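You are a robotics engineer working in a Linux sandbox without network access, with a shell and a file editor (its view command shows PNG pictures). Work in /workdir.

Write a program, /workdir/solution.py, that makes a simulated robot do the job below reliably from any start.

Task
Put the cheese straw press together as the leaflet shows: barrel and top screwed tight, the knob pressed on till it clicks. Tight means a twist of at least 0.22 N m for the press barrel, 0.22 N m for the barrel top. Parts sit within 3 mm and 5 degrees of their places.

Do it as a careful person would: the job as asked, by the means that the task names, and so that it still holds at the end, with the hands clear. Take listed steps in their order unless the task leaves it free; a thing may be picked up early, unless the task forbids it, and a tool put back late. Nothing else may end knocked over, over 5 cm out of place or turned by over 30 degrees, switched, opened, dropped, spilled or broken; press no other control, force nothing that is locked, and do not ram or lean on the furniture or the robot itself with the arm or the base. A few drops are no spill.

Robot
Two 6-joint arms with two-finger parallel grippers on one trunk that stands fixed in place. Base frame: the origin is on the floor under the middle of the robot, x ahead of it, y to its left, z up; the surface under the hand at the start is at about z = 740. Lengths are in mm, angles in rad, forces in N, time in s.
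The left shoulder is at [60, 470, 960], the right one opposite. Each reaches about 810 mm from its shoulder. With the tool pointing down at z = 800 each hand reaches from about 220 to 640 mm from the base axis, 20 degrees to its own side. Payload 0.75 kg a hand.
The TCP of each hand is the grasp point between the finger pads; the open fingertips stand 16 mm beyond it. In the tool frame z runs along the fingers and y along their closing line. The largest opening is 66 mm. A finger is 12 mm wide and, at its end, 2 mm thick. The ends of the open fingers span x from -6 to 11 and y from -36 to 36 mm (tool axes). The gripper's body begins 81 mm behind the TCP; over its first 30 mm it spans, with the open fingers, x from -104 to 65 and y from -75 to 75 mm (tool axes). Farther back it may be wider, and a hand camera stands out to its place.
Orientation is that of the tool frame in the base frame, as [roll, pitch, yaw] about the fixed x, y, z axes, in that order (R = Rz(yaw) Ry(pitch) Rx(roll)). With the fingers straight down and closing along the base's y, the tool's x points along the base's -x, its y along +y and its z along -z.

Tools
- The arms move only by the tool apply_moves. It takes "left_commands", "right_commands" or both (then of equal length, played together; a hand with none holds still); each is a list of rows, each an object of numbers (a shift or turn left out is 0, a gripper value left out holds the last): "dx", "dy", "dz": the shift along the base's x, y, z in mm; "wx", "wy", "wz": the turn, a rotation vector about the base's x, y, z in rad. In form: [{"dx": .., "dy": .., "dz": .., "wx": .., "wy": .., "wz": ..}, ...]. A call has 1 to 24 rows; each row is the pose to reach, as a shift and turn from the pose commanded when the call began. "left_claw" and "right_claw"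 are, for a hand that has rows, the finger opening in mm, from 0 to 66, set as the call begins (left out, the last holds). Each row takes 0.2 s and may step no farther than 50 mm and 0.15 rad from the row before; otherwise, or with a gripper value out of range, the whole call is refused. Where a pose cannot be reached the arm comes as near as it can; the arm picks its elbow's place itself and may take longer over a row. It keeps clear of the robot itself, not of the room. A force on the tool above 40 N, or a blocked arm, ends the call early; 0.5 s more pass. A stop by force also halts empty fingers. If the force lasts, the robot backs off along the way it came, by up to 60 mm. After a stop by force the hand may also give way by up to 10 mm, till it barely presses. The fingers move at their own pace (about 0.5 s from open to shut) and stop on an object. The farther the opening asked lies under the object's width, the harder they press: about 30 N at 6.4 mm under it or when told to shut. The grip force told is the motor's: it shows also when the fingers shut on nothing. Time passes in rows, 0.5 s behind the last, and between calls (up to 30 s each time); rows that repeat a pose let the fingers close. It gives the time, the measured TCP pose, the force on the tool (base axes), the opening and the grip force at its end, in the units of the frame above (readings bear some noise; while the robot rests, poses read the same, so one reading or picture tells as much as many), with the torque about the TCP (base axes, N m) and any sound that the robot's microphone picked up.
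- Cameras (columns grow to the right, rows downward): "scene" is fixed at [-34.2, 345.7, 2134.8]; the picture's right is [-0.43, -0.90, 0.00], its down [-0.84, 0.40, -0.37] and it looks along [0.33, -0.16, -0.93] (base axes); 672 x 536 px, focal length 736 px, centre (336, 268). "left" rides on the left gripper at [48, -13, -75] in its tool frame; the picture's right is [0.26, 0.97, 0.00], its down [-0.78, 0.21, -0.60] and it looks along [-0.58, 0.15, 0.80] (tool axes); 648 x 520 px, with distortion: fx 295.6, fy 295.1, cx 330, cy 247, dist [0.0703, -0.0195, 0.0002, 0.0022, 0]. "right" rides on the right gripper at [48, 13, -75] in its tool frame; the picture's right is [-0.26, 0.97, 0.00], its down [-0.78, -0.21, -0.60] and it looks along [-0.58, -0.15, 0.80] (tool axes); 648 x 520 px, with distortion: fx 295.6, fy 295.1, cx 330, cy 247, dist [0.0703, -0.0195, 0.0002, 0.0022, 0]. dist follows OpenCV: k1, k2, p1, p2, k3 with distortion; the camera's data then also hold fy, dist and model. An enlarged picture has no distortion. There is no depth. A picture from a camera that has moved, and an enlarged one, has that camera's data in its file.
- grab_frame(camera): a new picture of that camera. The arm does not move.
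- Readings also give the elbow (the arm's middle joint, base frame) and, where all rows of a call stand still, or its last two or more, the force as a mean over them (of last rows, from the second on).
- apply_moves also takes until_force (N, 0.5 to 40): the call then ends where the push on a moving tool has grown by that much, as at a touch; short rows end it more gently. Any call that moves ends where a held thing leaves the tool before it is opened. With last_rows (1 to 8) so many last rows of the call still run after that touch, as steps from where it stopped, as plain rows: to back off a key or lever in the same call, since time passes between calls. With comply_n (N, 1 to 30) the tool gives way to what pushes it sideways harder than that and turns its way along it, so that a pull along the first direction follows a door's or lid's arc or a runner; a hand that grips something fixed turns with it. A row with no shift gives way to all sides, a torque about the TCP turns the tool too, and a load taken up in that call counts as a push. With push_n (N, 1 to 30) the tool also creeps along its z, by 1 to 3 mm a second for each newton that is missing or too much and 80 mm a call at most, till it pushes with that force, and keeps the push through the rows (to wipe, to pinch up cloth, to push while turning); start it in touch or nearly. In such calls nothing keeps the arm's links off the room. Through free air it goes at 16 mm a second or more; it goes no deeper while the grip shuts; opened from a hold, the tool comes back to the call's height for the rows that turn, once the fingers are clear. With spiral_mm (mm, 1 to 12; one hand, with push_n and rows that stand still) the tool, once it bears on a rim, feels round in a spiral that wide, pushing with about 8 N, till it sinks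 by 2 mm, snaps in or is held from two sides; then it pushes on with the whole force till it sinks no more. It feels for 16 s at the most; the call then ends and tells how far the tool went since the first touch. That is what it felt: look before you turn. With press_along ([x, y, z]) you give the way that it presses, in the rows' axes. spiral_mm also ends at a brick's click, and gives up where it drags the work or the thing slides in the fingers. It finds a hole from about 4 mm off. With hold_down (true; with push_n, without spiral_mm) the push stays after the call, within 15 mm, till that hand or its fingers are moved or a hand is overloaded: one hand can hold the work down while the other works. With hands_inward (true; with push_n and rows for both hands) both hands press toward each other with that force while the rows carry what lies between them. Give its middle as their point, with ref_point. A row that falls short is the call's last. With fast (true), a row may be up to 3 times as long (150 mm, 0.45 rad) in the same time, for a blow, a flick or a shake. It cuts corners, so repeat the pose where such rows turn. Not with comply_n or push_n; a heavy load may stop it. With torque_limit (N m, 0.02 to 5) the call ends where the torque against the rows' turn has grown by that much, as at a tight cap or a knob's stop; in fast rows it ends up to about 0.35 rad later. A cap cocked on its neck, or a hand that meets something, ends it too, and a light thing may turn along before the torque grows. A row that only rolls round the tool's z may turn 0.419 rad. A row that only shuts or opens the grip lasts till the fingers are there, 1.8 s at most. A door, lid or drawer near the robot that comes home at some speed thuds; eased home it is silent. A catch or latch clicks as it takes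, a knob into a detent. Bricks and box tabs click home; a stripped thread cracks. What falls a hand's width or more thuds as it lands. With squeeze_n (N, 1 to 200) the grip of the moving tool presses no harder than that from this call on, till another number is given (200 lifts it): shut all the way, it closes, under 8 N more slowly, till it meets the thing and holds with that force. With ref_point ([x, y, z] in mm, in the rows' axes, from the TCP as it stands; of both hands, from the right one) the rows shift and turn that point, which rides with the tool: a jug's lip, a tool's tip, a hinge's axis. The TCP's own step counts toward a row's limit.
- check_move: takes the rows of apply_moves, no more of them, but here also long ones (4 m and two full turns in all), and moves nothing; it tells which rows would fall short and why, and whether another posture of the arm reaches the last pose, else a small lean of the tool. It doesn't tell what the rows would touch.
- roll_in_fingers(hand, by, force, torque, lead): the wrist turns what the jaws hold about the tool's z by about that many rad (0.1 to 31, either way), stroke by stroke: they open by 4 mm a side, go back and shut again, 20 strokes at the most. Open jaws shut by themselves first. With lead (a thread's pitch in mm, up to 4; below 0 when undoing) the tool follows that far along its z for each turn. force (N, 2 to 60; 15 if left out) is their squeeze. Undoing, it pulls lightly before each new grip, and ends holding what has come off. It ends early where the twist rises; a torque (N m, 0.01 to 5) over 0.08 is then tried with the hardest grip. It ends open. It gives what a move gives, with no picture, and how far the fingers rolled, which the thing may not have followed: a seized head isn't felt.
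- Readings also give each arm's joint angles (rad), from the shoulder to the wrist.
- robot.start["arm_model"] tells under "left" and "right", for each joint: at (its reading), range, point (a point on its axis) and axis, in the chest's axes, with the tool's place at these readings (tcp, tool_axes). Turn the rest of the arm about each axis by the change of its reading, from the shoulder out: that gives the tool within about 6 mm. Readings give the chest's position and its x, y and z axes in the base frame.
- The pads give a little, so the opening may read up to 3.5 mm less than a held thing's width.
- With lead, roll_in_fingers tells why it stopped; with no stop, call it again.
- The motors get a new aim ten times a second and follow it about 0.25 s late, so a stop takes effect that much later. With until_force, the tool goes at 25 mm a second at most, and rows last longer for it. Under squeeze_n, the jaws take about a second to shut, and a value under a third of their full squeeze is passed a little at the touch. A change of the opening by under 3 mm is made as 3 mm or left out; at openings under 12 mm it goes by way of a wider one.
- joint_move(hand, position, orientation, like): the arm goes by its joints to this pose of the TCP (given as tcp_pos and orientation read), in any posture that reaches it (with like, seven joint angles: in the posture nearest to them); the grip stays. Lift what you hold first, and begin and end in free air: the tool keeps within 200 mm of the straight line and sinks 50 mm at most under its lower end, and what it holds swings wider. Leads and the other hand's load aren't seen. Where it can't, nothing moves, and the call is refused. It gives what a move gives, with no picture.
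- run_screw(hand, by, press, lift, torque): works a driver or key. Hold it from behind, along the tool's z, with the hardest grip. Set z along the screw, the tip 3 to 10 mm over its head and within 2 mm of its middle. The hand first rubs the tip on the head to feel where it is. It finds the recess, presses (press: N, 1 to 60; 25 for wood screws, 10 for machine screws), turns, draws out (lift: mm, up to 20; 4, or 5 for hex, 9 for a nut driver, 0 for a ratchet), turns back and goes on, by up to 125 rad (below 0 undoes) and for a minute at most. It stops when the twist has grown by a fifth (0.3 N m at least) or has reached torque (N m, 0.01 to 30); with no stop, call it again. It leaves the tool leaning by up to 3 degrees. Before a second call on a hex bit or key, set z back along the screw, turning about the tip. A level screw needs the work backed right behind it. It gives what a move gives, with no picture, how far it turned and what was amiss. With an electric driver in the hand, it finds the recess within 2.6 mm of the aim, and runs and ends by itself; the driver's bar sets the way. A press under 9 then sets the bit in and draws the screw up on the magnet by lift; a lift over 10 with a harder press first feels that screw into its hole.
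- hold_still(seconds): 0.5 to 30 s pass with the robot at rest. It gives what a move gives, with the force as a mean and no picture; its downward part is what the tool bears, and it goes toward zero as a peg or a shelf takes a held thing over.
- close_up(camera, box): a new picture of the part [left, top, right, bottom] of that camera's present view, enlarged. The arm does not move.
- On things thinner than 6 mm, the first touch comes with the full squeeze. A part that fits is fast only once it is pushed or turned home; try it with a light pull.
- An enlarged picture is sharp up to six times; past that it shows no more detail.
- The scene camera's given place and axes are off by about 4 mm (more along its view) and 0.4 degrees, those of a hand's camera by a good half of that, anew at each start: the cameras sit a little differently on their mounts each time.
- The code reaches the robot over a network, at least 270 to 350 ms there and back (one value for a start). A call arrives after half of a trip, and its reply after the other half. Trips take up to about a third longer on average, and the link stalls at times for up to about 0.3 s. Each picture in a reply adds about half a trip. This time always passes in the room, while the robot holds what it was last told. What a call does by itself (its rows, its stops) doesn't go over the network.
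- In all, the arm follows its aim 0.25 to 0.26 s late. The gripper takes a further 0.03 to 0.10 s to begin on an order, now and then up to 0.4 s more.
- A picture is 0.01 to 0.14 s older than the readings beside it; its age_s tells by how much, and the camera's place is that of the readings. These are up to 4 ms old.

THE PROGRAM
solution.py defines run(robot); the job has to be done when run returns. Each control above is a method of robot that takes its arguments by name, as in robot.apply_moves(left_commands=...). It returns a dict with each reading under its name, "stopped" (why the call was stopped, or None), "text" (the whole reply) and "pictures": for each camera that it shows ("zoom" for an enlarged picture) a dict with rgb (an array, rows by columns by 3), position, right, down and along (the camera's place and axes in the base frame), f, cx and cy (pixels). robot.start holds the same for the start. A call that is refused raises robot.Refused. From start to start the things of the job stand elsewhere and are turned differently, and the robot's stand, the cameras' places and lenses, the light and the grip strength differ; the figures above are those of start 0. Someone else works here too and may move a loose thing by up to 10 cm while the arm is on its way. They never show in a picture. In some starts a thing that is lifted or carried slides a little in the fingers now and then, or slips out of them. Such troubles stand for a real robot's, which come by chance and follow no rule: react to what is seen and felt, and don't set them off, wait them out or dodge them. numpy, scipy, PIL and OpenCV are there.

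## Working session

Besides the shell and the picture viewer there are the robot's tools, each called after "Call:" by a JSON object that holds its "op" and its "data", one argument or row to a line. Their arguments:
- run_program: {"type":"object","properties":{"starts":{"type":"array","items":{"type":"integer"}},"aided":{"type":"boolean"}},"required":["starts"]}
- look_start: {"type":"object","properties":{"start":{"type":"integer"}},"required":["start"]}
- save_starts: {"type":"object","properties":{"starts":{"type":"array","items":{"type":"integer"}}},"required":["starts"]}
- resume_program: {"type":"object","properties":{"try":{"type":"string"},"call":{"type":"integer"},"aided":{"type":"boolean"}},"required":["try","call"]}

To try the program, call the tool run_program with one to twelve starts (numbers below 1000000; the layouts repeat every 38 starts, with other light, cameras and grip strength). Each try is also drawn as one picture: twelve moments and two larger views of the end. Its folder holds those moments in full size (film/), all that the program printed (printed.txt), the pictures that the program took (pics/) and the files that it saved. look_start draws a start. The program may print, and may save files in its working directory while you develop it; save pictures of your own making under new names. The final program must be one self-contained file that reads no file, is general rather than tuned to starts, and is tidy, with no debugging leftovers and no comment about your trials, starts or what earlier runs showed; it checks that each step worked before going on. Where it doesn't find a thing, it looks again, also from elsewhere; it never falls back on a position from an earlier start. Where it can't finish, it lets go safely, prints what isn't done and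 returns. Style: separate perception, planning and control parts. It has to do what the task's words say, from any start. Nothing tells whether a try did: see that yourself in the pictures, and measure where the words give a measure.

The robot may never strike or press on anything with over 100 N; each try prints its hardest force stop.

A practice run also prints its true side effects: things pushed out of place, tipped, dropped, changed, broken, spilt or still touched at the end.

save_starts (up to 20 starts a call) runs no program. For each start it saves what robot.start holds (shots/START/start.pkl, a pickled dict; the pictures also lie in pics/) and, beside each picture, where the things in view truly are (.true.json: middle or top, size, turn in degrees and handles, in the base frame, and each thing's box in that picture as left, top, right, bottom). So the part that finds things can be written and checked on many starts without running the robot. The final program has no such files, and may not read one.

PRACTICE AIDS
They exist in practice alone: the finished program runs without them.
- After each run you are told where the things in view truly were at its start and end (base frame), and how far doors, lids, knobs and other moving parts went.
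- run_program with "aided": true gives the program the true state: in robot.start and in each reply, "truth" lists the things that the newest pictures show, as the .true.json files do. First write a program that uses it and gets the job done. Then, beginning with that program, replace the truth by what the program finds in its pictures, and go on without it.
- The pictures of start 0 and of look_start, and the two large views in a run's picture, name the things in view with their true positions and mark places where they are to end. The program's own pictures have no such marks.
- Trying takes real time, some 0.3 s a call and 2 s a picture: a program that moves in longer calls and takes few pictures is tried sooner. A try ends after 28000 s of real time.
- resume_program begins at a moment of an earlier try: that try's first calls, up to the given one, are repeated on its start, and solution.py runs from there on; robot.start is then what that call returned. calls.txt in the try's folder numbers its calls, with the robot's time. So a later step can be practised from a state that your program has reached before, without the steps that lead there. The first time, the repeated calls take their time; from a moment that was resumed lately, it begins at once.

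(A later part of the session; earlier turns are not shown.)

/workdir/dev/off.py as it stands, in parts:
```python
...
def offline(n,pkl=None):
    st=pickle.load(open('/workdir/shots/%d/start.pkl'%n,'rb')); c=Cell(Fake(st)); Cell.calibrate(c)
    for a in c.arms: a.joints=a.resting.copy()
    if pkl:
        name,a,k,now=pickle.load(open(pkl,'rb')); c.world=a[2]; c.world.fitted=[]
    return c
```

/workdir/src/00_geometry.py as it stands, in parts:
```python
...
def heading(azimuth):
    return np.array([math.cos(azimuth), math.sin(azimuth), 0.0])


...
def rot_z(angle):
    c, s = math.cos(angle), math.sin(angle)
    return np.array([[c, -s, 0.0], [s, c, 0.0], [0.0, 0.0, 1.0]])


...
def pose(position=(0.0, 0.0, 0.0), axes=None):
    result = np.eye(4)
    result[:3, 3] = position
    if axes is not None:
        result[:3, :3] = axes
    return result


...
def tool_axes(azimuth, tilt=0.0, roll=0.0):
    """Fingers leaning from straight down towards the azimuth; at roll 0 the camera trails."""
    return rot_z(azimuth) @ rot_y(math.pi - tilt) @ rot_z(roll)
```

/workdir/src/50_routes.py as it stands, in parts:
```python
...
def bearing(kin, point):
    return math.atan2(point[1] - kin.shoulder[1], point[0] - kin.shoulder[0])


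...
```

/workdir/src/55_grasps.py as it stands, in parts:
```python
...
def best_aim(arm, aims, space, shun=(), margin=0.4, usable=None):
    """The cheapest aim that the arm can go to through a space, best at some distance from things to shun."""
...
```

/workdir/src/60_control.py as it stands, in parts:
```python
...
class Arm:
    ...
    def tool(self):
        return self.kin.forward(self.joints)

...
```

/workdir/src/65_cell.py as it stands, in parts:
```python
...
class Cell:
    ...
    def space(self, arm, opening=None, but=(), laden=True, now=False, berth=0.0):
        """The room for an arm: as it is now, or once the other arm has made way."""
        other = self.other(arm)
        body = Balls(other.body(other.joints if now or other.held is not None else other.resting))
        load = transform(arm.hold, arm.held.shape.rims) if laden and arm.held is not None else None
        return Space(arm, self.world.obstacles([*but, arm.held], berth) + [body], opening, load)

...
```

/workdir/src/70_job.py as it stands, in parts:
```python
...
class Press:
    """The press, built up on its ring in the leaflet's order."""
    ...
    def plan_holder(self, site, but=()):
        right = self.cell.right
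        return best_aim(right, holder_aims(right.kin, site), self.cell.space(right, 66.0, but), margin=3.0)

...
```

```bash
cd /workdir && sed -n 150,327p src/20_shapes.py
```

```text
        seen = np.sum(normals * (eye - points), axis=1) > 0.3 * norm(eye)
        seen[seen] = ~self.hides(points[seen] + 0.2 * normals[seen], eye)
        return points[seen]


def spaced(begin, along, count):
    return begin + np.outer((np.arange(count) + 0.5) / max(count, 1), along)


def edge_weights(first, second, sights):
    """An edge between two faces counts in full where one is turned away, and less where both are seen."""
    facing = (np.sum(first * sights, axis=1) > 0).astype(int) + (np.sum(second * sights, axis=1) > 0)
    return np.choose(facing, [0.0, 1.0, 0.45 * (1.0 - np.sum(first * second, axis=1)).clip(0.0, 1.0) ** 0.5])


SHAPES = {shape.name: shape for shape in (
    Shape("ring", "copper", (0, 180, 90),
          [(25.5, 0), (29.3, 0), (29.3, 36), (26, 36), (24.5, 34.5), (24.5, 13), (18, 13), (18, 10), (25.5, 10)]),
    Shape("die", "brass", (0, 180, 90),
          [(0, 0), (22.7, 0), (23.8, 1.1), (23.8, 12), (20.6, 12), (20.6, 2.5), (0, 2.5)]),
    Shape("barrel", "steel", (0, 180, 88),
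          [(20.8, 0), (23.4, 0), (24.1, 0.8), (24.1, 84.5), (27.5, 84.5), (27.5, 88.5), (24.1, 88.5), (24.1, 109.2),
           (23.4, 110), (20.8, 110)], drums=[(24.3, 0, 110), (27.5, 84.5, 88.5)]),
    Shape("plunger", "white", (0, 96, 88, 80),
          [(0, 0), (20.1, 0), (20.1, 12), (5, 12), (5, 152), (4, 152), (4, 162.3), (2.5, 164), (0, 164)],
          drums=[(20, 0, 12), (5, 12, 164)]),
    Shape("yoke", "black", (0,), [(24.8, 0), (29.9, 0), (29.9, 10), (24.8, 10)],
          wings=[(28, -10.5), (61.5, -6.7), (61.5, 6.7), (28, 10.5)]),
    Shape("top", "copper", (0, 180, 90),
          [(25.5, 0), (29, 0), (29, 15.5), (27.5, 17), (5.3, 17), (5.3, 11.5), (25.5, 11.5)]),
    Shape("collar", "white", (0, 40, 90), [(5.6, 0), (12, 0), (13, 1), (13, 17), (12, 18), (5.6, 18)]),
    Shape("knob", "red", (0, 180, 62, 90),
          [(4.4, 0), (11, 0), (11, 11.5), (19.9, 17), (19.9, 25.6), (15, 30), (0, 30), (0, 11), (4.4, 11)],
          drums=[(11, 0, 14), (20, 14, 30)]),
)}


class Part:
    """A shape and the pose of its foot, which is None while it has not been found."""

    def __init__(self, shape, frame=None):
        self.shape, self.name, self.frame = shape, shape.name, frame

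    def at(self, height):
        return self.frame[:3, 3] + self.frame[:3, 2] * height

    @property
    def middle(self):
        return self.at(self.shape.height / 2.0)

    @property
    def rims(self):
        return transform(self.frame, self.shape.rims)

    @property
    def tilt(self):
        return angle_between(self.frame[:3, 2], UP)

    @property
    def turned_over(self):
        return self.frame @ pose(UP * self.shape.height, rot_y(math.pi))

    def stand_at(self, foot):
        self.frame = pose(foot, turn_onto(self.frame[:3, 2], UP) @ self.frame[:3, :3])

    def distance(self, points):
        return self.shape.distance(transform(inverse(self.frame), points))

    def hides(self, points, eye):
        local = inverse(self.frame)
        return self.shape.hides(transform(local, points), transform(local, eye))


FINGERTIP = 16.0
PAD = np.array([2.5, 0.0, 9.0])
FINGER_BALLS = np.array([(x, y, z, radius) for xs, y, z, radius in (
    ((-1, 3, 7), 1, 15, 1.2), ((-3.5, 2, 7.5), 3.5, 8, 2.5), ((-5.5, 1, 8), 6, 0, 4), ((-8, 8.5), 9, -10, 6),
    ((-11, 9), 12.5, -22, 8.5), ((-15, 0, 13), 15.5, -36, 10.5), ((-17, 0, 16), 17.5, -50, 12),
    ((-11, 11), 18, -66, 12)) for x in xs], float)
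FINGER_HULL = np.array([(x, y, z) for xs, ys, z in (((-3, 9), (-0.7, 3), 17), ((-30, 29), (4.5, 28), -45))
                        for x in xs for y in ys], float)
BODY_BALLS = np.array([(x, y, z, radius) for xs, ys, z, radius in (
    ((-9, 9), (-63, -42, -21, 0, 21, 42, 63), -89, 14), ((-27, 22), (-38, -13, 13, 38), -101, 15), ((0,), (-46, 46), -104, 18),
    ((-97, -73), (-10, 10), -108, 18), ((-97, -73), (0,), -124, 23), ((-48, -18, 14), (0,), -118, 25),
    ((0,), (0,), -150, 42), ((0,), (0,), -195, 45)) for x in xs for y in ys], float)


def hand_balls(hand, opening):
    """Balls (x, y, z, radius) in the tool frame that fill the fingers, the gripper and its camera."""
    finger = FINGER_BALLS + [0.0, opening / 2.0, 0.0, 0.0]
    camera = [50.0, -13.0 if hand == "left" else 13.0, -84.0, 20.0]
    return np.vstack([finger, finger * [1, -1, 1, 1], BODY_BALLS, camera])


def moved_balls(frame, balls):
    return np.c_[transform(frame, balls[:, :3]), balls[:, 3]]


def arm_balls(kin, joints, balls):
    """The balls of the base and upper arm, those of the forearm, and the hand's, in the base frame."""
    _, elbow, wrist, tool = kin.chain(joints)
    upper = [(*(kin.shoulder - 70.0 * UP), 85.0)] + [(*(kin.shoulder + (elbow - kin.shoulder) * share), 48.0)
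                                                     for share in (0.0, 0.25, 0.5, 0.75, 1.0)]
    fore = [(*(elbow + (wrist - elbow) * share), 40.0) for share in (0.2, 0.4, 0.6, 0.8)]
    return np.array(upper), np.array(fore), moved_balls(tool, balls)


class Balls:
    """An obstacle made of balls."""

    def __init__(self, balls):
        self.balls = balls

    def distance(self, points):
        return (cdist(points.reshape(-1, 3), self.balls[:, :3]) - self.balls[:, 3]).min(axis=1).reshape(points.shape[:-1])

    def hides(self, points, eye):
        rays = points - eye
        length = np.linalg.norm(rays, axis=-1, keepdims=True)
        centres = self.balls[:, :3] - eye
        along = (rays / length) @ centres.T
        near = np.sum(centres ** 2, axis=1) - along ** 2 < self.balls[:, 3] ** 2
        return np.any(near & (along > 0.0) & (along < length), axis=-1)


class Berth:
    """An obstacle with some room to spare round it."""

    def __init__(self, obstacle, width):
        self.obstacle, self.width = obstacle, width

    def distance(self, points):
        return self.obstacle.distance(points) - self.width


BOARD_SIZE = np.array([250.0, 300.0, 10.0])
PLATFORM = Block.between([-240.0, -605.0, 700.0], [185.0, 605.0, 835.0])
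POLE = Block.between([-260.0, -60.0, 700.0], [-60.0, 60.0, 2000.0])


class World:
    """What is known of the table and the things on it; what is not known yet counts as filled."""

    def __init__(self):
        self.parts = {name: Part(shape) for name, shape in SHAPES.items()}
        self.fitted, self.boards = [], []
        self.leaflet = Block.between([660.0, -200.0, 0.0], [2e3, 2e3, 1010.0])
        self.table_low, self.table_high = np.array([190.0, -600.0]), np.array([1000.0, 660.0])

    def obstacles(self, but=(), berth=0.0):
        """All that is in the way, with a berth round the parts that are on the press."""
        floor = Block.between([-2e3, -2e3, 0.0], [2e3, 2e3, TABLE_Z])
        wall = Block.between([-2e3, self.table_high[1] + 5.0, 0.0], [2e3, 3e3, 3e3])
        things = [Berth(part, berth * (part in self.fitted)) if part.frame is not None else
                  Block.between([190.0, -2e3, 0.0], [2e3, 2e3, TABLE_Z + 15.0 + part.shape.height])
                  for part in self.parts.values() if part not in but]
        return [floor, wall, PLATFORM, POLE, self.leaflet] + self.boards + things

    def on_table(self, points, margin=0.0):
        return np.all((points[..., :2] > self.table_low + margin) & (points[..., :2] < self.table_high - margin), axis=-1)

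    def board_gap(self, points):
        """How far points lie from the nearest board, seen from above; below zero on it."""
        return np.min([np.full(np.shape(points)[:-1], 1e3)] + [
            box_distance((np.abs(transform(inverse(board.frame), points)) - board.half)[..., :2])
            for board in self.boards], axis=0)

    def is_sunk(self, part):
        """Whether a part would have to lie inside a board."""
        rims = part.rims
        return bool(np.any((self.board_gap(rims) < -9.0) & (rims[:, 2] < TABLE_Z + BOARD_SIZE[2] - 6.0)))

    def floors(self, point, length):
        """The heights, of the table or a board, on which a thing of this length may rest near a point."""
        gap = self.board_gap(point)
        return [TABLE_Z] * bool(gap > -length) + [TABLE_Z + BOARD_SIZE[2]] * bool(gap < 12.0)
```

View /workdir/runs/041_start78/film/09_952s.png

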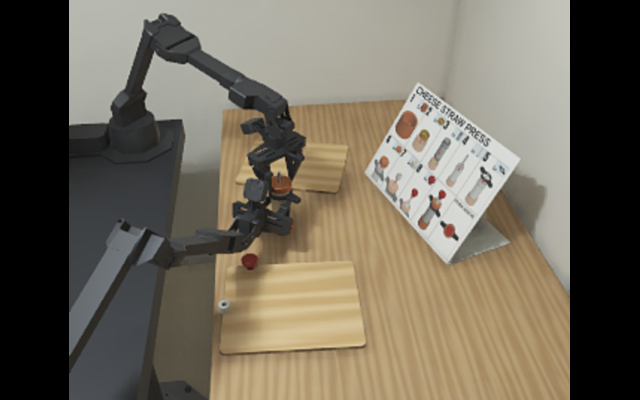

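```bash
cd /workdir && cat dev/holdmap.py dev/off.py; sed -n 1,130p src/00_geometry.py | grep -n -A8 "def tool_axes"; ls dev/cal | wc -l; ls shots | head -50 | tr '\n' ' '
```

```text
from off import *
import live
live.log=lambda *a:None
def build(c,p,site,turn):
    p.fitted.clear()
    for n,q in p.parts.items():
        q.frame=pose([2000.,0,0])
        if n in('ring','die','barrel','plunger','yoke','top'):
            q.frame=pose(site+SEATS[n].rest*UP,rot_z(bearing(c.right.kin,site)+math.pi/2+turn)); p.fitted.append(q)
for n in map(int,sys.argv[1:]):
    c=offline(n); p=Press(c); live._print(n,c.right.kin.shoulder,np.degrees(c.right.kin.offset),c.right.resting)
    for ang in (45,60,75):
      for turn in (-0.3,0,0.3):
        row=[]
        for r in range(620,811,10):
            site=c.right.kin.shoulder*[1,1,0]+r*heading(math.radians(ang))+TABLE_Z*UP
            build(c,p,site,turn); pl=p.plan_holder(site)
            row.append('  . ' if pl is None else '%4.1f'%(math.atan2(pl.tool[1,2],pl.tool[0,2])-bearing(c.right.kin,site)))
        live._print(ang,'%4.1f'%turn,''.join(row))
"""Offline cell built from a run's saved world (for planner tests)."""
from live import *
import json
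class Fake:
    Refused=RuntimeError
    def __init__(s,st): s.start=st
def offline(n,pkl=None):
    st=pickle.load(open('/workdir/shots/%d/start.pkl'%n,'rb')); c=Cell(Fake(st)); Cell.calibrate(c)
    for a in c.arms: a.joints=a.resting.copy()
    if pkl:
        name,a,k,now=pickle.load(open(pkl,'rb')); c.world=a[2]; c.world.fitted=[]
    return c
126:def tool_axes(azimuth, tilt=0.0, roll=0.0):
127-    """Fingers leaning from straight down towards the azimuth; at roll 0 the camera trails."""
128-    return rot_z(azimuth) @ rot_y(math.pi - tilt) @ rot_z(roll)
129-
130-
47
0 1 10 11 12 13 14 15 16 17 18 19 2 3 38 39 4 43 5 6 7 8 9 
```

```bash
cd /workdir && cat > dev/ringmap.py <<'EOF'
from off import *
import live
live.log=lambda *a:None
def ring_aims(kin,site,tilts,h=28.):
    for swing,tilt in itertools.product(np.linspace(-0.9,0.9,13),tilts):
        axes=tool_axes(bearing(kin,site)+swing,tilt)
        yield Aim(abs(swing)+abs(tilt-tilts[0]),pose(site+h*UP-axes@(PAD+[0,0,2.]),axes),-STAND_OFF*axes[:,2],height=h)
def build(c,p,site,names):
    p.fitted.clear()
    for n,q in p.parts.items():
        q.frame=pose([2000.,0,0])
        if n in names:
            q.frame=pose(site+SEATS[n].home*UP,rot_z(bearing(c.right.kin,site)+math.pi/2)); p.fitted.append(q)
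for n in map(int,sys.argv[1:]):
    c=offline(n); p=Press(c); live._print(n,c.right.kin.shoulder,np.degrees(c.right.kin.offset))
    for ang in (45,60,75):
      for tilt in (1.5,1.12,1.08,1.04):
        row=[]
        for r in range(600,801,10):
            site=c.right.kin.shoulder*[1,1,0]+r*heading(math.radians(ang))+TABLE_Z*UP
            build(c,p,site,('ring','die','barrel'))
            pl=p.plan_holder(site) if tilt==1.5 else best_aim(c.right,ring_aims(c.right.kin,site,(tilt,)),c.space(c.right,66.),margin=2.0)
            row.append('  . ' if pl is None else '%4.1f'%(math.atan2(pl.tool[1,2],pl.tool[0,2])-bearing(c.right.kin,site)))
        live._print(ang,'%4.2f'%tilt,''.join(row))
EOF
python dev/ringmap.py 3 10
```

```text
3 [  57.4 -468.3  959.4] [ 0.8  0.2 -0.2 -2.8 -1.4 -0.5]
45 1.50  0.0 0.0 0.0 0.0 0.0 0.0 0.0 0.0 0.0 0.0 0.0 0.0 0.0 0.0-0.0-0.0-0.0  .   .   .   . 
45 1.12 -0.0-0.0-0.0-0.0-0.0-0.0 0.0-0.0-0.0 0.1 0.6 0.4 0.4 0.3  .   .   .   .   .   .   . 
45 1.08 -0.0-0.0-0.0-0.0-0.0-0.0-0.0 0.2 0.6 0.6 0.6 0.4 0.4-0.3  .   .   .   .   .   .   . 
45 1.04  0.0 0.0 0.0 0.0 0.0 0.2 0.6 0.6 0.6 0.6 0.6 0.4 0.4-0.3  .   .   .   .   .   .   . 
60 1.50  0.2-0.0-0.0-0.0-0.0-0.0-0.0-0.0-0.0-0.0-0.0-0.0-0.0-0.0-0.0-0.0-0.0  .   .   .   . 
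60 1.12 -0.0-0.0-0.0-0.0-0.0-0.0-0.0-0.0-0.0 0.2 0.6 0.4 0.4 0.3  .   .   .   .   .   .   . 
60 1.08 -0.0-0.0-0.0-0.0-0.0-0.0-0.0 0.2 0.6 0.6 0.6 0.4 0.4-0.3  .   .   .   .   .   .   . 
60 1.04 -0.0-0.0-0.0-0.0-0.0 0.2 0.6 0.6 0.6 0.6 0.6 0.4 0.4-0.3  .   .   .   .   .   .   . 
75 1.50   .   .   .  0.9 0.7 0.7 0.7 0.6 0.6 0.6 0.6 0.6  .  0.4  .   .   .   .   .   .   . 
75 1.12   .   .   .  0.9 0.9 0.7 0.7 0.7 0.6 0.6 0.6  .   .   .   .   .   .   .   .   .   . 
75 1.08   .   .   .  0.9 0.9 0.7 0.7 0.7 0.6 0.6 0.6  .   .   .   .   .   .   .   .   .   . 
75 1.04   .   .   .  0.9 0.9 0.7 0.7 0.7 0.7 0.6 0.6  .   .   .   .   .   .   .   .   .   . 
10 [  59.5 -471.6  960. ] [-0.5  0.2 -0.2  1.4  0.1  2.4]
45 1.50  0.0 0.0 0.0 0.0 0.0 0.0 0.0 0.0 0.0 0.0 0.0 0.0 0.0 0.0 0.0 0.0-0.0  .   .   .   . 
45 1.12 -0.0-0.0-0.0-0.0 0.0-0.0 0.0-0.0 0.0-0.0 0.2 0.4 0.4 0.3  .   .   .   .   .   .   . 
45 1.08 -0.0-0.0-0.0-0.0-0.0-0.0-0.0-0.0 0.2 0.6 0.6 0.4 0.4 0.3  .   .   .   .   .   .   . 
45 1.04  0.0 0.0 0.0 0.0 0.0 0.0 0.2 0.6 0.6 0.6 0.6 0.4 0.4 0.3  .   .   .   .   .   .   . 
60 1.50 -0.0-0.0-0.0-0.0-0.0-0.0-0.0-0.0-0.0-0.0-0.0-0.0-0.0-0.0-0.0-0.0-0.0  .   .   .   . 
60 1.12 -0.0-0.0-0.0-0.0-0.0-0.0-0.0-0.0-0.0-0.0 0.2 0.4 0.4 0.3  .   .   .   .   .   .   . 
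60 1.08 -0.0-0.0-0.0-0.0-0.0-0.0-0.0-0.0 0.2 0.6 0.6 0.4 0.4 0.3  .   .   .   .   .   .   . 
60 1.04 -0.0-0.0-0.0-0.0-0.0-0.0 0.2 0.6 0.6 0.6 0.6 0.4 0.4 0.3  .   .   .   .   .   .   . 
75 1.50   .   .   .  0.7 0.7 0.7 0.6 0.6 0.6 0.6 0.6 0.6 0.4 0.4  .   .   .   .   .   .   . 
75 1.12   .   .  0.9 0.9 0.7 0.7 0.7 0.6 0.6 0.6 0.6  .   .   .   .   .   .   .   .   .   . 
75 1.08   .   .  0.9 0.9 0.7 0.7 0.7 0.7 0.6 0.6 0.6  .   .   .   .   .   .   .   .   .   . 
75 1.04   .   .  0.9 0.9 0.9 0.7 0.7 0.7 0.6 0.6 0.6  .   .   .   .   .   .   .   .   .   . 
```

```bash
cd /workdir && cat src/40_outline.py; sed -n 95,383p src/45_finding.py
```

```text
# ======================================================================================
# Perception: fitting a part's outline to pictures
# ======================================================================================

SEARCH_OFFSETS = np.arange(-7.0, 8.0)
ROD_RADIUS, ROD_BLUR = 5.2, 1.2


def outline(view, part, spacing, screens=()):
    """The part's edges that a view shows: points, tangents and weights."""
    points, tangents, weights = part.shape.edges(transform(inverse(part.frame), view.eye), spacing)
    points = transform(part.frame, points)
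    seen = view.sees(points, screens)
    return points[seen], tangents[seen] @ part.frame[:3, :3].T, weights[seen]


def in_picture(view, points, tangents):
    """The pixels of edge points, and the directions across the edges there."""
    pixels = view.project(points)
    along = view.project(points + 0.1 * tangents) - pixels
    return pixels, along[:, ::-1] * [1.0, -1.0] / np.maximum(np.linalg.norm(along, axis=1), 1e-9)[:, None]


def level_for(pixels):
    """The halving of a picture after which so many pixels have become about one."""
    return int(np.clip(round(math.log2(max(pixels, 1.0))), 0, 4))


def edges_across(view, pixels, across, level):
    """Along a short line across each point: the offsets (pixels) and strengths of the picture's edges."""
    step = 2.0 ** level
    lines = pixels[:, None] / step + across[:, None] * SEARCH_OFFSETS[:, None]
    along = across[:, None, ::-1] * [1.0, -1.0]
    left, middle, right = (sample(view.shades(level), lines + k * along) for k in (-1.5, 0.0, 1.5))
    shades = (left + middle + right) / 3.0
    slope = np.linalg.norm(shades[:, 2:] - shades[:, :-2], axis=-1) / 2.0
    skew = np.linalg.norm(right - left, axis=-1)[:, 2:-2] / 3.0
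    before, peak, after = slope[:, :-2], slope[:, 1:-1], slope[:, 2:]
    offsets = SEARCH_OFFSETS[2:-2] + (after - before) / np.maximum(4.0 * peak - 2.0 * (before + after), 1e-6)
    strength = peak ** 2 / (peak ** 2 + 6.0 * skew ** 2 + EDGE_STEP ** 2)
    is_peak = (peak >= before) & (peak > after)
    return np.where(is_peak, offsets, 0.0) * step, strength * is_peak


def pose_spread(shift, tilt, spin=0.3, axes=np.eye(3)):
    """The covariance of a pose from its spreads along and about some axes."""
    both = np.kron(np.eye(2), axes)
    return both @ np.diag(np.concatenate([np.ones(3) * shift, np.ones(2) * tilt, [spin]]) ** 2) @ both.T


class Fit:
    """A part's pose, moved from a guess until its outline lies on the edges in some views.

    The guess counts by its covariance, which is about the pivot (the part's middle unless given).
    Each view may lie aside by what its camera's pose is unsure of.  With a floor, the part's lowest
    point stays at that height.  A bright rod mirrors the table at its sides and looks too thin, so
    its edges are matched more loosely.
    """

    def __init__(self, part, views, spread, screens=(), pivot=None, floor=None):
        self.part = Part(part.shape, part.frame)
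        self.guess, self.screens, self.floor = part.frame, screens, floor
        self.views = [view for view in views if view.inside(view.project(part.rims)).mean() > 0.15]
        self.pivot = np.array([0.0, 0.0, part.shape.height / 2.0]) if pivot is None else transform(inverse(part.frame), pivot)
        self.slips = np.zeros((len(self.views), 2))
        self.trust = np.diag([0.0] * 6 + [(view.doubt * view.scale_at(part.middle)) ** -2.0
                                          for view in self.views for _ in "uv"])
        self.trust[:6, :6] = np.linalg.inv(spread)
        self.spread = spread
        self.score = self.seen = 0.0

    def settle(self, reaches, spacing=None):
        """One step for each reach (mm): how far from the model an edge is still taken for its own."""
        spacing = spacing or self.part.shape.size / 14.0
        for reach in reaches:
            self._step(reach, spacing)
        return self

    def _step(self, reach, spacing):
        frame = self.part.frame
        pivot = transform(frame, self.pivot)
        away = np.concatenate([pivot - transform(self.guess, self.pivot), difference(self.guess, frame)[3:], self.slips.ravel()])
        matrix, pull = self.trust.copy(), -self.trust @ away
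        matched = total = 0.0
        for index, view in enumerate(self.views):
            points, tangents, weights = outline(view, self.part, spacing, self.screens)
            if len(points) == 0:
                continue
            pixels, across = in_picture(view, points, tangents)
            scale = view.scale_at(self.part.middle)
            width = max(reach * scale, 0.9)
            offsets, strength = edges_across(view, pixels + self.slips[index], across, level_for(width / 1.7))
            thin = np.linalg.norm(transform(inverse(frame), points)[:, :2], axis=1) < ROD_RADIUS
            width = np.maximum(width, thin * ROD_BLUR * scale)
            claim = strength * np.exp(-0.5 * (offsets / width[:, None]) ** 2)
            found = claim.sum(axis=1) + 1e-9
            local = (points - view.eye) @ view.frame[:3, :3]
            gradient = np.c_[across, -np.sum(across * local[:, :2], axis=1) / local[:, 2]] @ view.frame[:3, :3].T
            gradient *= view.focal / local[:, 2:]
            rows = np.zeros((len(points), len(pull)))
            rows[:, :3], rows[:, 3:6] = gradient, np.cross(points - pivot, gradient)
            rows[:, 6 + 2 * index:8 + 2 * index] = across
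            weighted = rows.T * (weights * found / (found + 0.25) * min(1.0, spacing / 4.0) / width ** 2)
            matrix += weighted @ rows
            pull += weighted @ (np.sum(claim * offsets, axis=1) / found)
            worth = min(scale, 2.0) * spacing
            matched, total = matched + worth * weights @ claim.max(axis=1), total + worth * weights.sum()
        if self.floor is not None:
            lowest = min(self.part.rims, key=lambda point: point[2])
            row = np.concatenate([UP, np.cross(lowest - pivot, UP), 0.0 * self.slips.ravel()])
            matrix, pull = matrix + np.outer(row, row) / 0.5, pull + row * (self.floor - lowest[2]) / 0.5
        covariance = np.linalg.inv(matrix)
        step = covariance @ pull
        turn = rotation(step[3:6])
        self.part.frame = pose(pivot + step[:3] + turn @ (frame[:3, 3] - pivot), turn @ frame[:3, :3])
        self.slips += step[6:].reshape(-1, 2)
        self.spread, self.score, self.seen = covariance[:6, :6], matched / (total + 10.0), total


        best[boards[-1].distance(grid) < 115.0] = 0.0
    return boards


def colour_spots(views, world, shape, height, area):
    """Places on a level grid where a patch of the part's colour and size stands out, the clearest first."""
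    grid = table_grid(height, *area)
    share, _ = table_map(views, grid, lambda shades: tint(shades, shape.colour), lambda behind: world.on_table(behind, 6.0))
    blur = max(shape.radius / 1.5, shape.span / 2.2) / MAP_STEP
    patch = cv2.GaussianBlur(share, (0, 0), blur) - 0.7 * cv2.GaussianBlur(share, (0, 0), 2.5 * blur)
    peaks = (patch == cv2.dilate(patch, np.ones((9, 9)))) & (patch > max(0.03, 0.2 * patch.max()))
    return grid[peaks][np.argsort(-patch[peaks])]


def lying_poses(shape, tilt, spot, floor):
    """The ways in which a part can lie at this tilt with its coloured middle over a spot."""
    if abs(math.sin(tilt)) > 0.1:
        turns = np.linspace(0.0, 2 * math.pi, int(max(10.0, 0.8 * shape.size)), endpoint=False)
    else:
        turns = np.linspace(0.0, math.pi, 1 if shape.wings is None else 18, endpoint=False)
    for turn in turns:
        axes = rot_z(turn) @ rot_y(tilt)
        foot = spot - axes[:, 2] * shape.bulk
        yield pose([foot[0], foot[1], floor - (shape.rims @ axes[2]).min()], axes)


def leaning(part, world):
    """A part that lies on the table, tipped up onto the edge of a board; None if it reaches no board."""
    feet = part.rims[part.rims[:, 2] < TABLE_Z + 3.0]
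    gaps = world.board_gap(feet)
    if part.name == "plunger" or not len(feet) or gaps.min() > 5.0 or gaps.max() < 0.4 * part.shape.radius:
        return None
    nearest = feet[np.abs(gaps).argmin()]
    outward = unit([world.board_gap(nearest + way) - world.board_gap(nearest - way) for way in np.eye(3)])
    turn = rotation(np.cross(UP, outward) * math.atan2(BOARD_SIZE[2], max(gaps.max(), part.shape.radius)))
    tipped = Part(part.shape, pose(part.middle, turn) @ shifted(part.frame, -part.middle))
    return Part(part.shape, shifted(tipped.frame, (TABLE_Z - tipped.rims[:, 2].min()) * UP))


def best_views(views, points, count):
    """The views that show some points best, from as many different places as there are."""
    centre = points.mean(axis=0)
    worth = np.array([view.sees(points).mean() ** 2 * min(view.scale_at(centre), 2.5) ** 0.5 for view in views])
    chosen = []
    while len(chosen) < count and worth.max() > 0.1:
        chosen.append(views[worth.argmax()])
        worth *= [norm(view.eye - chosen[-1].eye) > 5.0 for view in views]
    return chosen


def likeness(part, views, shifts, blur, screens=()):
    """How well the edges and the colour in the views go with a part, for each of some shifts."""
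    edges, colours, length, count = np.zeros(len(shifts)), np.zeros(len(shifts)), 0.0, 0
    for view in views:
        points, tangents, weights = outline(view, part, part.shape.size / 7.0, screens)
        faces = transform(part.frame, part.shape.faces(transform(inverse(part.frame), view.eye)))
        faces = faces[view.sees(faces, screens)]
        if len(points):
            across = in_picture(view, points, tangents)[1]
            level = level_for(blur * view.scale_at(part.middle))
            grain = sample(view.grain(level), view.project(points + shifts[:, None]) / 2.0 ** level, cv2.BORDER_CONSTANT)
            edges += (grain[..., 0] * (across[:, 0] ** 2 - across[:, 1] ** 2)
                      + grain[..., 1] * 2.0 * across[:, 0] * across[:, 1]) @ weights
            length += weights.sum()
        if len(faces):
            colours += tint(shades_at(view, faces + shifts[:, None], 0.7) - view.wood, part.shape.colour).sum(axis=1)
            count += len(faces)
    return edges / (length + 12.0), (colours + 3.0) / (count + 4.0)


def level_shifts(reach, step):
    return np.array([(x, y, 0.0) for x in np.arange(-reach, reach + 0.1, step) for y in np.arange(-reach, reach + 0.1, step)])


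def slide_onto(part, views, shifts, blur, screens=()):
    """The part at that shift which goes best with the views, and how well it does."""
    edges, colours = likeness(part, views, shifts, blur, screens)
    worth = edges + 0.25 * colours
    return float(worth.max()), Part(part.shape, shifted(part.frame, shifts[worth.argmax()]))


def merit(fit):
    """How sure a fit is, from 0 to about 1, by its edges and its colour."""
    colour = likeness(fit.part, fit.views, np.zeros((1, 3)), 1.0, fit.screens)[1][0]
    needed = 0.25 if fit.part.shape.colour == "steel" else 0.6
    return fit.score * (0.4 + 0.6 * min(1.0, colour / needed))


def unlike(guesses, least, count):
    """The best few of some (worth, part, floor) guesses that are turned differently or lie on other floors."""
    chosen = []
    for worth, part, floor in sorted(guesses, key=lambda guess: -guess[0]):
        if worth >= least and all(floor != other or norm(difference(rival.frame, part.frame)[3:]) > 0.5
                                  for _, rival, other in chosen):
            chosen.append((worth, part, floor))
    return chosen[:count]


def fits_at(shape, spot, tilts, views, world, screens=()):
    """Fits of a part near a spot, from the most promising ways for it to lie flat or to lean on a board."""
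    around = spot + np.array(list(itertools.product((-1.0, 0.0, 1.0), repeat=3))) * [0.6 * shape.size, 0.6 * shape.size, 10.0]
    views = best_views(views, around, 5)
    reach = 9.0 if shape.height < 100.0 and shape.wings is None else 24.0
    shifts = level_shifts(9.0 if shape.name == "plunger" else reach, 3.0)
    for tilt in tilts if views else ():
        guesses = [slide_onto(Part(shape, frame), views[:3], shifts, 2.5, screens) + (floor,)
                   for floor in world.floors(spot, 14.0 + 2.0 * shape.size * abs(math.sin(tilt)))
                   for frame in lying_poses(shape, tilt, spot, floor)]
        flat = [guess for guess in guesses if not world.is_sunk(guess[1])]
        tipped = [leaning(part, world) for _, part, _ in unlike(guesses, 0.0, 4)]
        tipped = [slide_onto(part, views[:3], level_shifts(6.0, 2.0), 2.5, screens) + (TABLE_Z,) for part in tipped if part]
        least = max([0.25] + [0.75 * guess[0] for guess in flat + tipped])
        for _, part, floor in unlike(flat, least, 3):
            yield Fit(part, views, pose_spread(5.0, 0.15, 0.15), screens, floor=floor).settle(ROUGH_REACHES)
        for _, part, floor in unlike(tipped, least, 2):
            yield Fit(part, views, pose_spread(5.0, 0.035, 0.15), screens, floor=floor).settle(ROUGH_REACHES)


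def evidence(fit):
    """Of fits to one thing, the true one explains the most edges and lies within the pictures; most things stand."""
    axis = np.linspace(fit.part.at(0.0), fit.part.at(fit.part.shape.height), 8)
    within = max((view.inside(view.project(axis)).mean() for view in fit.views), default=0.0)
    return fit.seen ** 0.3 * (merit(fit) - 0.2) * (1.2 if fit.part.tilt < 0.4 else 1.0) * (0.2 + 0.8 * within)


def polished(fit, tries=6):
    """The best of some fits that begin a little aside of a given one."""
    random, shape = np.random.default_rng(0), fit.part.shape
    spread = pose_spread(3.0, 0.1, 0.1)
    for _ in range(tries):
        pivot = pose(fit.part.at(shape.bulk))
        jolt = nudge(random.normal(size=6) * ([0.8] * 3 + [2.0 / shape.size] * 3))
        other = Fit(Part(shape, pivot @ jolt @ inverse(pivot) @ fit.part.frame), fit.views, spread, fit.screens, floor=fit.floor)
        fit = max(fit, other.settle(ROUGH_REACHES[-5:]), key=lambda each: each.score)
    return fit


def best_fit(fits):
    best = max(fits, key=evidence, default=None)
    return polished(best) if best is not None and 0.2 < merit(best) < 0.62 else best


def overlaps(part, others):
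    core = np.array([part.at(part.shape.bulk)])
    return any(other.distance(core)[0] < 0.0 for other in others)


def find_parts(names, views, world, area=None):
    """The best fit for each of the named parts that the views show, no two in one place."""
    area = area or (world.table_low - 20.0, world.table_high)
    taken = [part for part in world.parts.values() if part.frame is not None and part.name not in names]
    found = []
    for shape in (SHAPES[name] for name in names):
        searches = [[(spot, tilts) for spot in colour_spots(views, world, shape, TABLE_Z + height, area)[:6]]
                    for height, tilts in ([(100.0, shape.rests[:2]), (28.0, shape.rests)] if shape.name == "barrel"
                                          else [(17.0, shape.rests)])]
        for spot, tilts in filter(None, itertools.chain(*itertools.zip_longest(*searches))):
            fit = best_fit(fit for fit in fits_at(shape, spot, tilts, views, world) if not overlaps(fit.part, taken))
            if fit is not None:
                found.append(fit)
                if merit(fit) > GOOD_FIT:
                    break
    result = {}
    for fit in sorted(found, key=merit, reverse=True):
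        if fit.part.name not in result and merit(fit) > POOR_FIT and not overlaps(fit.part, taken):
            result[fit.part.name] = fit
            taken.append(fit.part)
    return result


def star_height(frame, view, heights):
    """The height on a die's axis about which the view is most like a six-pointed star, and how much so."""
    turns = np.arange(48) * math.pi / 24.0
    circles = np.arange(5.0, 8.6, 0.7)[:, None, None] * np.stack([np.cos(turns), np.sin(turns), 0.0 * turns], axis=1)
    aside = unit(np.cross(transform(inverse(frame), view.eye), UP))

    def starriness(height, off):
        shades = shades_at(view, transform(frame, circles + height * UP + off * aside), 0.3).mean(axis=0)
        waves = np.sum(np.abs(np.fft.rfft(shades, axis=0)) ** 2, axis=1)
        return waves[6] / (waves[2:12].sum() + 0.3)

    worth, height = max((starriness(height, off), height) for height in heights for off in (-1.2, -0.6, 0.0, 0.6, 1.2))
    return height, worth


def brass_share(ring, view):
    """How much of the inside of a standing ring looks like the die."""
    points = transform(ring.frame, [radius * heading(turn) + 18.0 * UP for radius in (10.0, 13.0, 16.0)
                                    for turn in np.arange(12) * math.pi / 6.0])
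    seen = view.sees(points, [ring])
    return float(np.sum(seen * tint(shades_at(view, points[None], 0.7) - view.wood, "brass")) / (seen.sum() + 1.0))


def finished(fit):
    return fit.settle((0.5, 0.35, 0.35), fit.part.shape.size / 25.0)


def lowered(fit, world):
    """One view hardly tells how high the end of a lying rod is: with nothing under it, it is on the floor."""
    part = fit.part
    rod = np.linspace(part.at(0.0), part.at(part.shape.height), 12)
    edge = world.board_gap(rod)
    if edge.min() < 12.0 and edge.max() > -12.0 or any(other.distance(rod).min() < 20.0 for other in fit.screens):
        return fit
    axis = part.frame[:3, 2]
    axes = turn_onto(axis, unit(axis * [1.0, 1.0, 0.0]) + UP / math.tan(part.shape.lying)) @ part.frame[:3, :3]
    guess = slide_onto(Part(part.shape, pose(part.at(0.0), axes)), fit.views, level_shifts(3.0, 1.5), 1.5, fit.screens)[1]
    return Fit(guess, fit.views, pose_spread(3.0, 0.005, 0.1), fit.screens, floor=fit.floor).settle(ROUGH_REACHES)


def refit(part, views, world, screens=()):
    """A closer fit of a loose part that is about where it was; None if the views do not show it there."""
    lowest = part.rims[:, 2].min()
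    floor = min(world.floors(part.middle, 1e3), key=lambda z: abs(z - lowest)) if lowest < TABLE_Z + 22.0 else None
    fits = [Fit(part, views, pose_spread(5.0, tilt, 0.1), screens, floor=floor).settle(ROUGH_REACHES) for tilt in (0.03, 0.1)]
    fits += fits_at(part.shape, part.at(part.shape.bulk), part.shape.rests, views, world, screens)
    fit = best_fit([fit for fit in fits if not world.is_sunk(fit.part)] or fits)
    if merit(fit) < 0.28 or (fit.score < 0.42 and norm(fit.part.middle - part.middle) > 6.0):
        return None
    if part.name == "plunger" and fit.part.tilt > 1.0 and abs(fit.part.tilt - part.shape.lying) > 0.03:
        fit = lowered(fit, world)
    if part.name == "die":
        height, worth = star_height(fit.part.frame, views[-1], np.arange(-4.0, 17.0))
        if worth > 0.25 and height > part.shape.height / 2.0:
            fit = Fit(Part(part.shape, fit.part.turned_over), views, pose_spread(1.0, 0.03), screens, floor=fit.floor)
    return finished(fit)


def is_still_there(part, view, screens):
    fit = Fit(part, [view], pose_spread(2.0, 0.05, 0.05), screens).settle(ROUGH_REACHES[4:])
    return merit(fit) > 0.28 and norm(fit.part.at(part.shape.bulk) - part.at(part.shape.bulk)) < 5.0


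def fit_upright(part, view, screens, reach, rise=0.7, lean=0.003):
    """The fit of a part that stands within a reach of its pose, about as high and as straight."""
    found = part
    for far, step in ((reach, 3.0), (6.0, 1.5)) if reach > 20.0 else ((reach, 1.5),):
        moved = [Part(screen.shape, shifted(screen.frame, found.middle - part.middle)) for screen in screens]
        found = slide_onto(found, [view], level_shifts(far, step), step, moved)[1]
    return finished(Fit(found, [view], pose_spread([2.0, 2.0, rise], lean, 0.05), moved).settle(ROUGH_REACHES[3:]))


def fit_on_axis(shape, foot, heights, view, screens):
    """The fit of a part that stands over a point, at about one of some heights."""
    guesses = [slide_onto(Part(shape, frame), [view], level_shifts(1.5, 1.5), 1.5, screens)
               for height in heights for frame in lying_poses(shape, 0.0, foot, foot[2] + height)]
    fits = [Fit(part, [view], pose_spread([1.5, 1.5, 4.0], 0.04, 0.1), screens).settle(ROUGH_REACHES[3:])
            for _, part in sorted(guesses, key=lambda guess: -guess[0])[:2]]
    return finished(max(fits, key=lambda fit: fit.score))


def fit_held(part, view):
    """The fit of a part in the fingers, where it may have slid, or swung about the line between the pads."""
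    def worth(each):
        return each.score - min(0.15, 0.012 * norm(each.part.middle - part.middle) + 0.2 * angle_between(
            each.part.frame[:3, 2], part.frame[:3, 2]))

    axes, pad = view.tool[:3, :3], transform(view.tool, PAD)
    spread = pose_spread([2.0, 0.7, 2.0], [0.015, 0.05], 0.03, axes)
    fit = Fit(part, [view], spread, pivot=pad).settle(ROUGH_REACHES[4:])
    if fit.score < 0.55:
        length, axis = 12.0 + 0.2 * part.shape.height, part.frame[:3, 2]
        shifts = table_grid(0.0, (-12.0, -length), (12.1, length), 1.5).reshape(-1, 3)[:, :2] @ [np.cross(axes[:, 1], axis), axis]
        for swings in (np.linspace(-0.2, 0.2, 9), np.linspace(-1.3, 1.3, 45)):
            guesses = [slide_onto(Part(part.shape, pose(pad, rotation(axes[:, 1] * swing)) @ shifted(part.frame, -pad)),
                                  [view], shifts, 1.0) for swing in swings]
            for _, guess in sorted(guesses, key=lambda guess: -guess[0])[:3]:
                other = Fit(guess, [view], spread, pivot=pad).settle(ROUGH_REACHES[4:])
                if other.seen > 0.3 * fit.seen and worth(other) > worth(fit):
                    fit = other
            if fit.score > 0.45:
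                break
    return finished(fit)


def least_seen(views, world, hint, tried):
    """The place on the table where another look is most needed, near a hint if there is one."""
    grid = table_grid(TABLE_Z + 15.0, world.table_low + 30.0, (760.0, world.table_high[1] - 30.0), 20.0)
    seen = np.zeros(grid.shape[:2], np.float32)
    for view in views:
        seen += view.sees(grid) * (0.6 if view.camera == "scene" else 1.0)
    need = cv2.GaussianBlur(0.3 ** seen * (world.leaflet.distance(grid) > 0.0), (0, 0), 2.5)
    for spot in tried:
        need = need * (1.0 - 0.95 * np.exp(-np.sum((grid - spot)[..., :2] ** 2, axis=-1) / 110.0 ** 2))
    centre, spread = ((450.0, 200.0), 600.0) if hint is None else (hint[:2], 250.0)
    need = need / (1.0 + np.sum((grid[..., :2] - centre) ** 2, axis=-1) / spread ** 2)
    return grid[np.unravel_index(need.argmax(), need.shape)]
```

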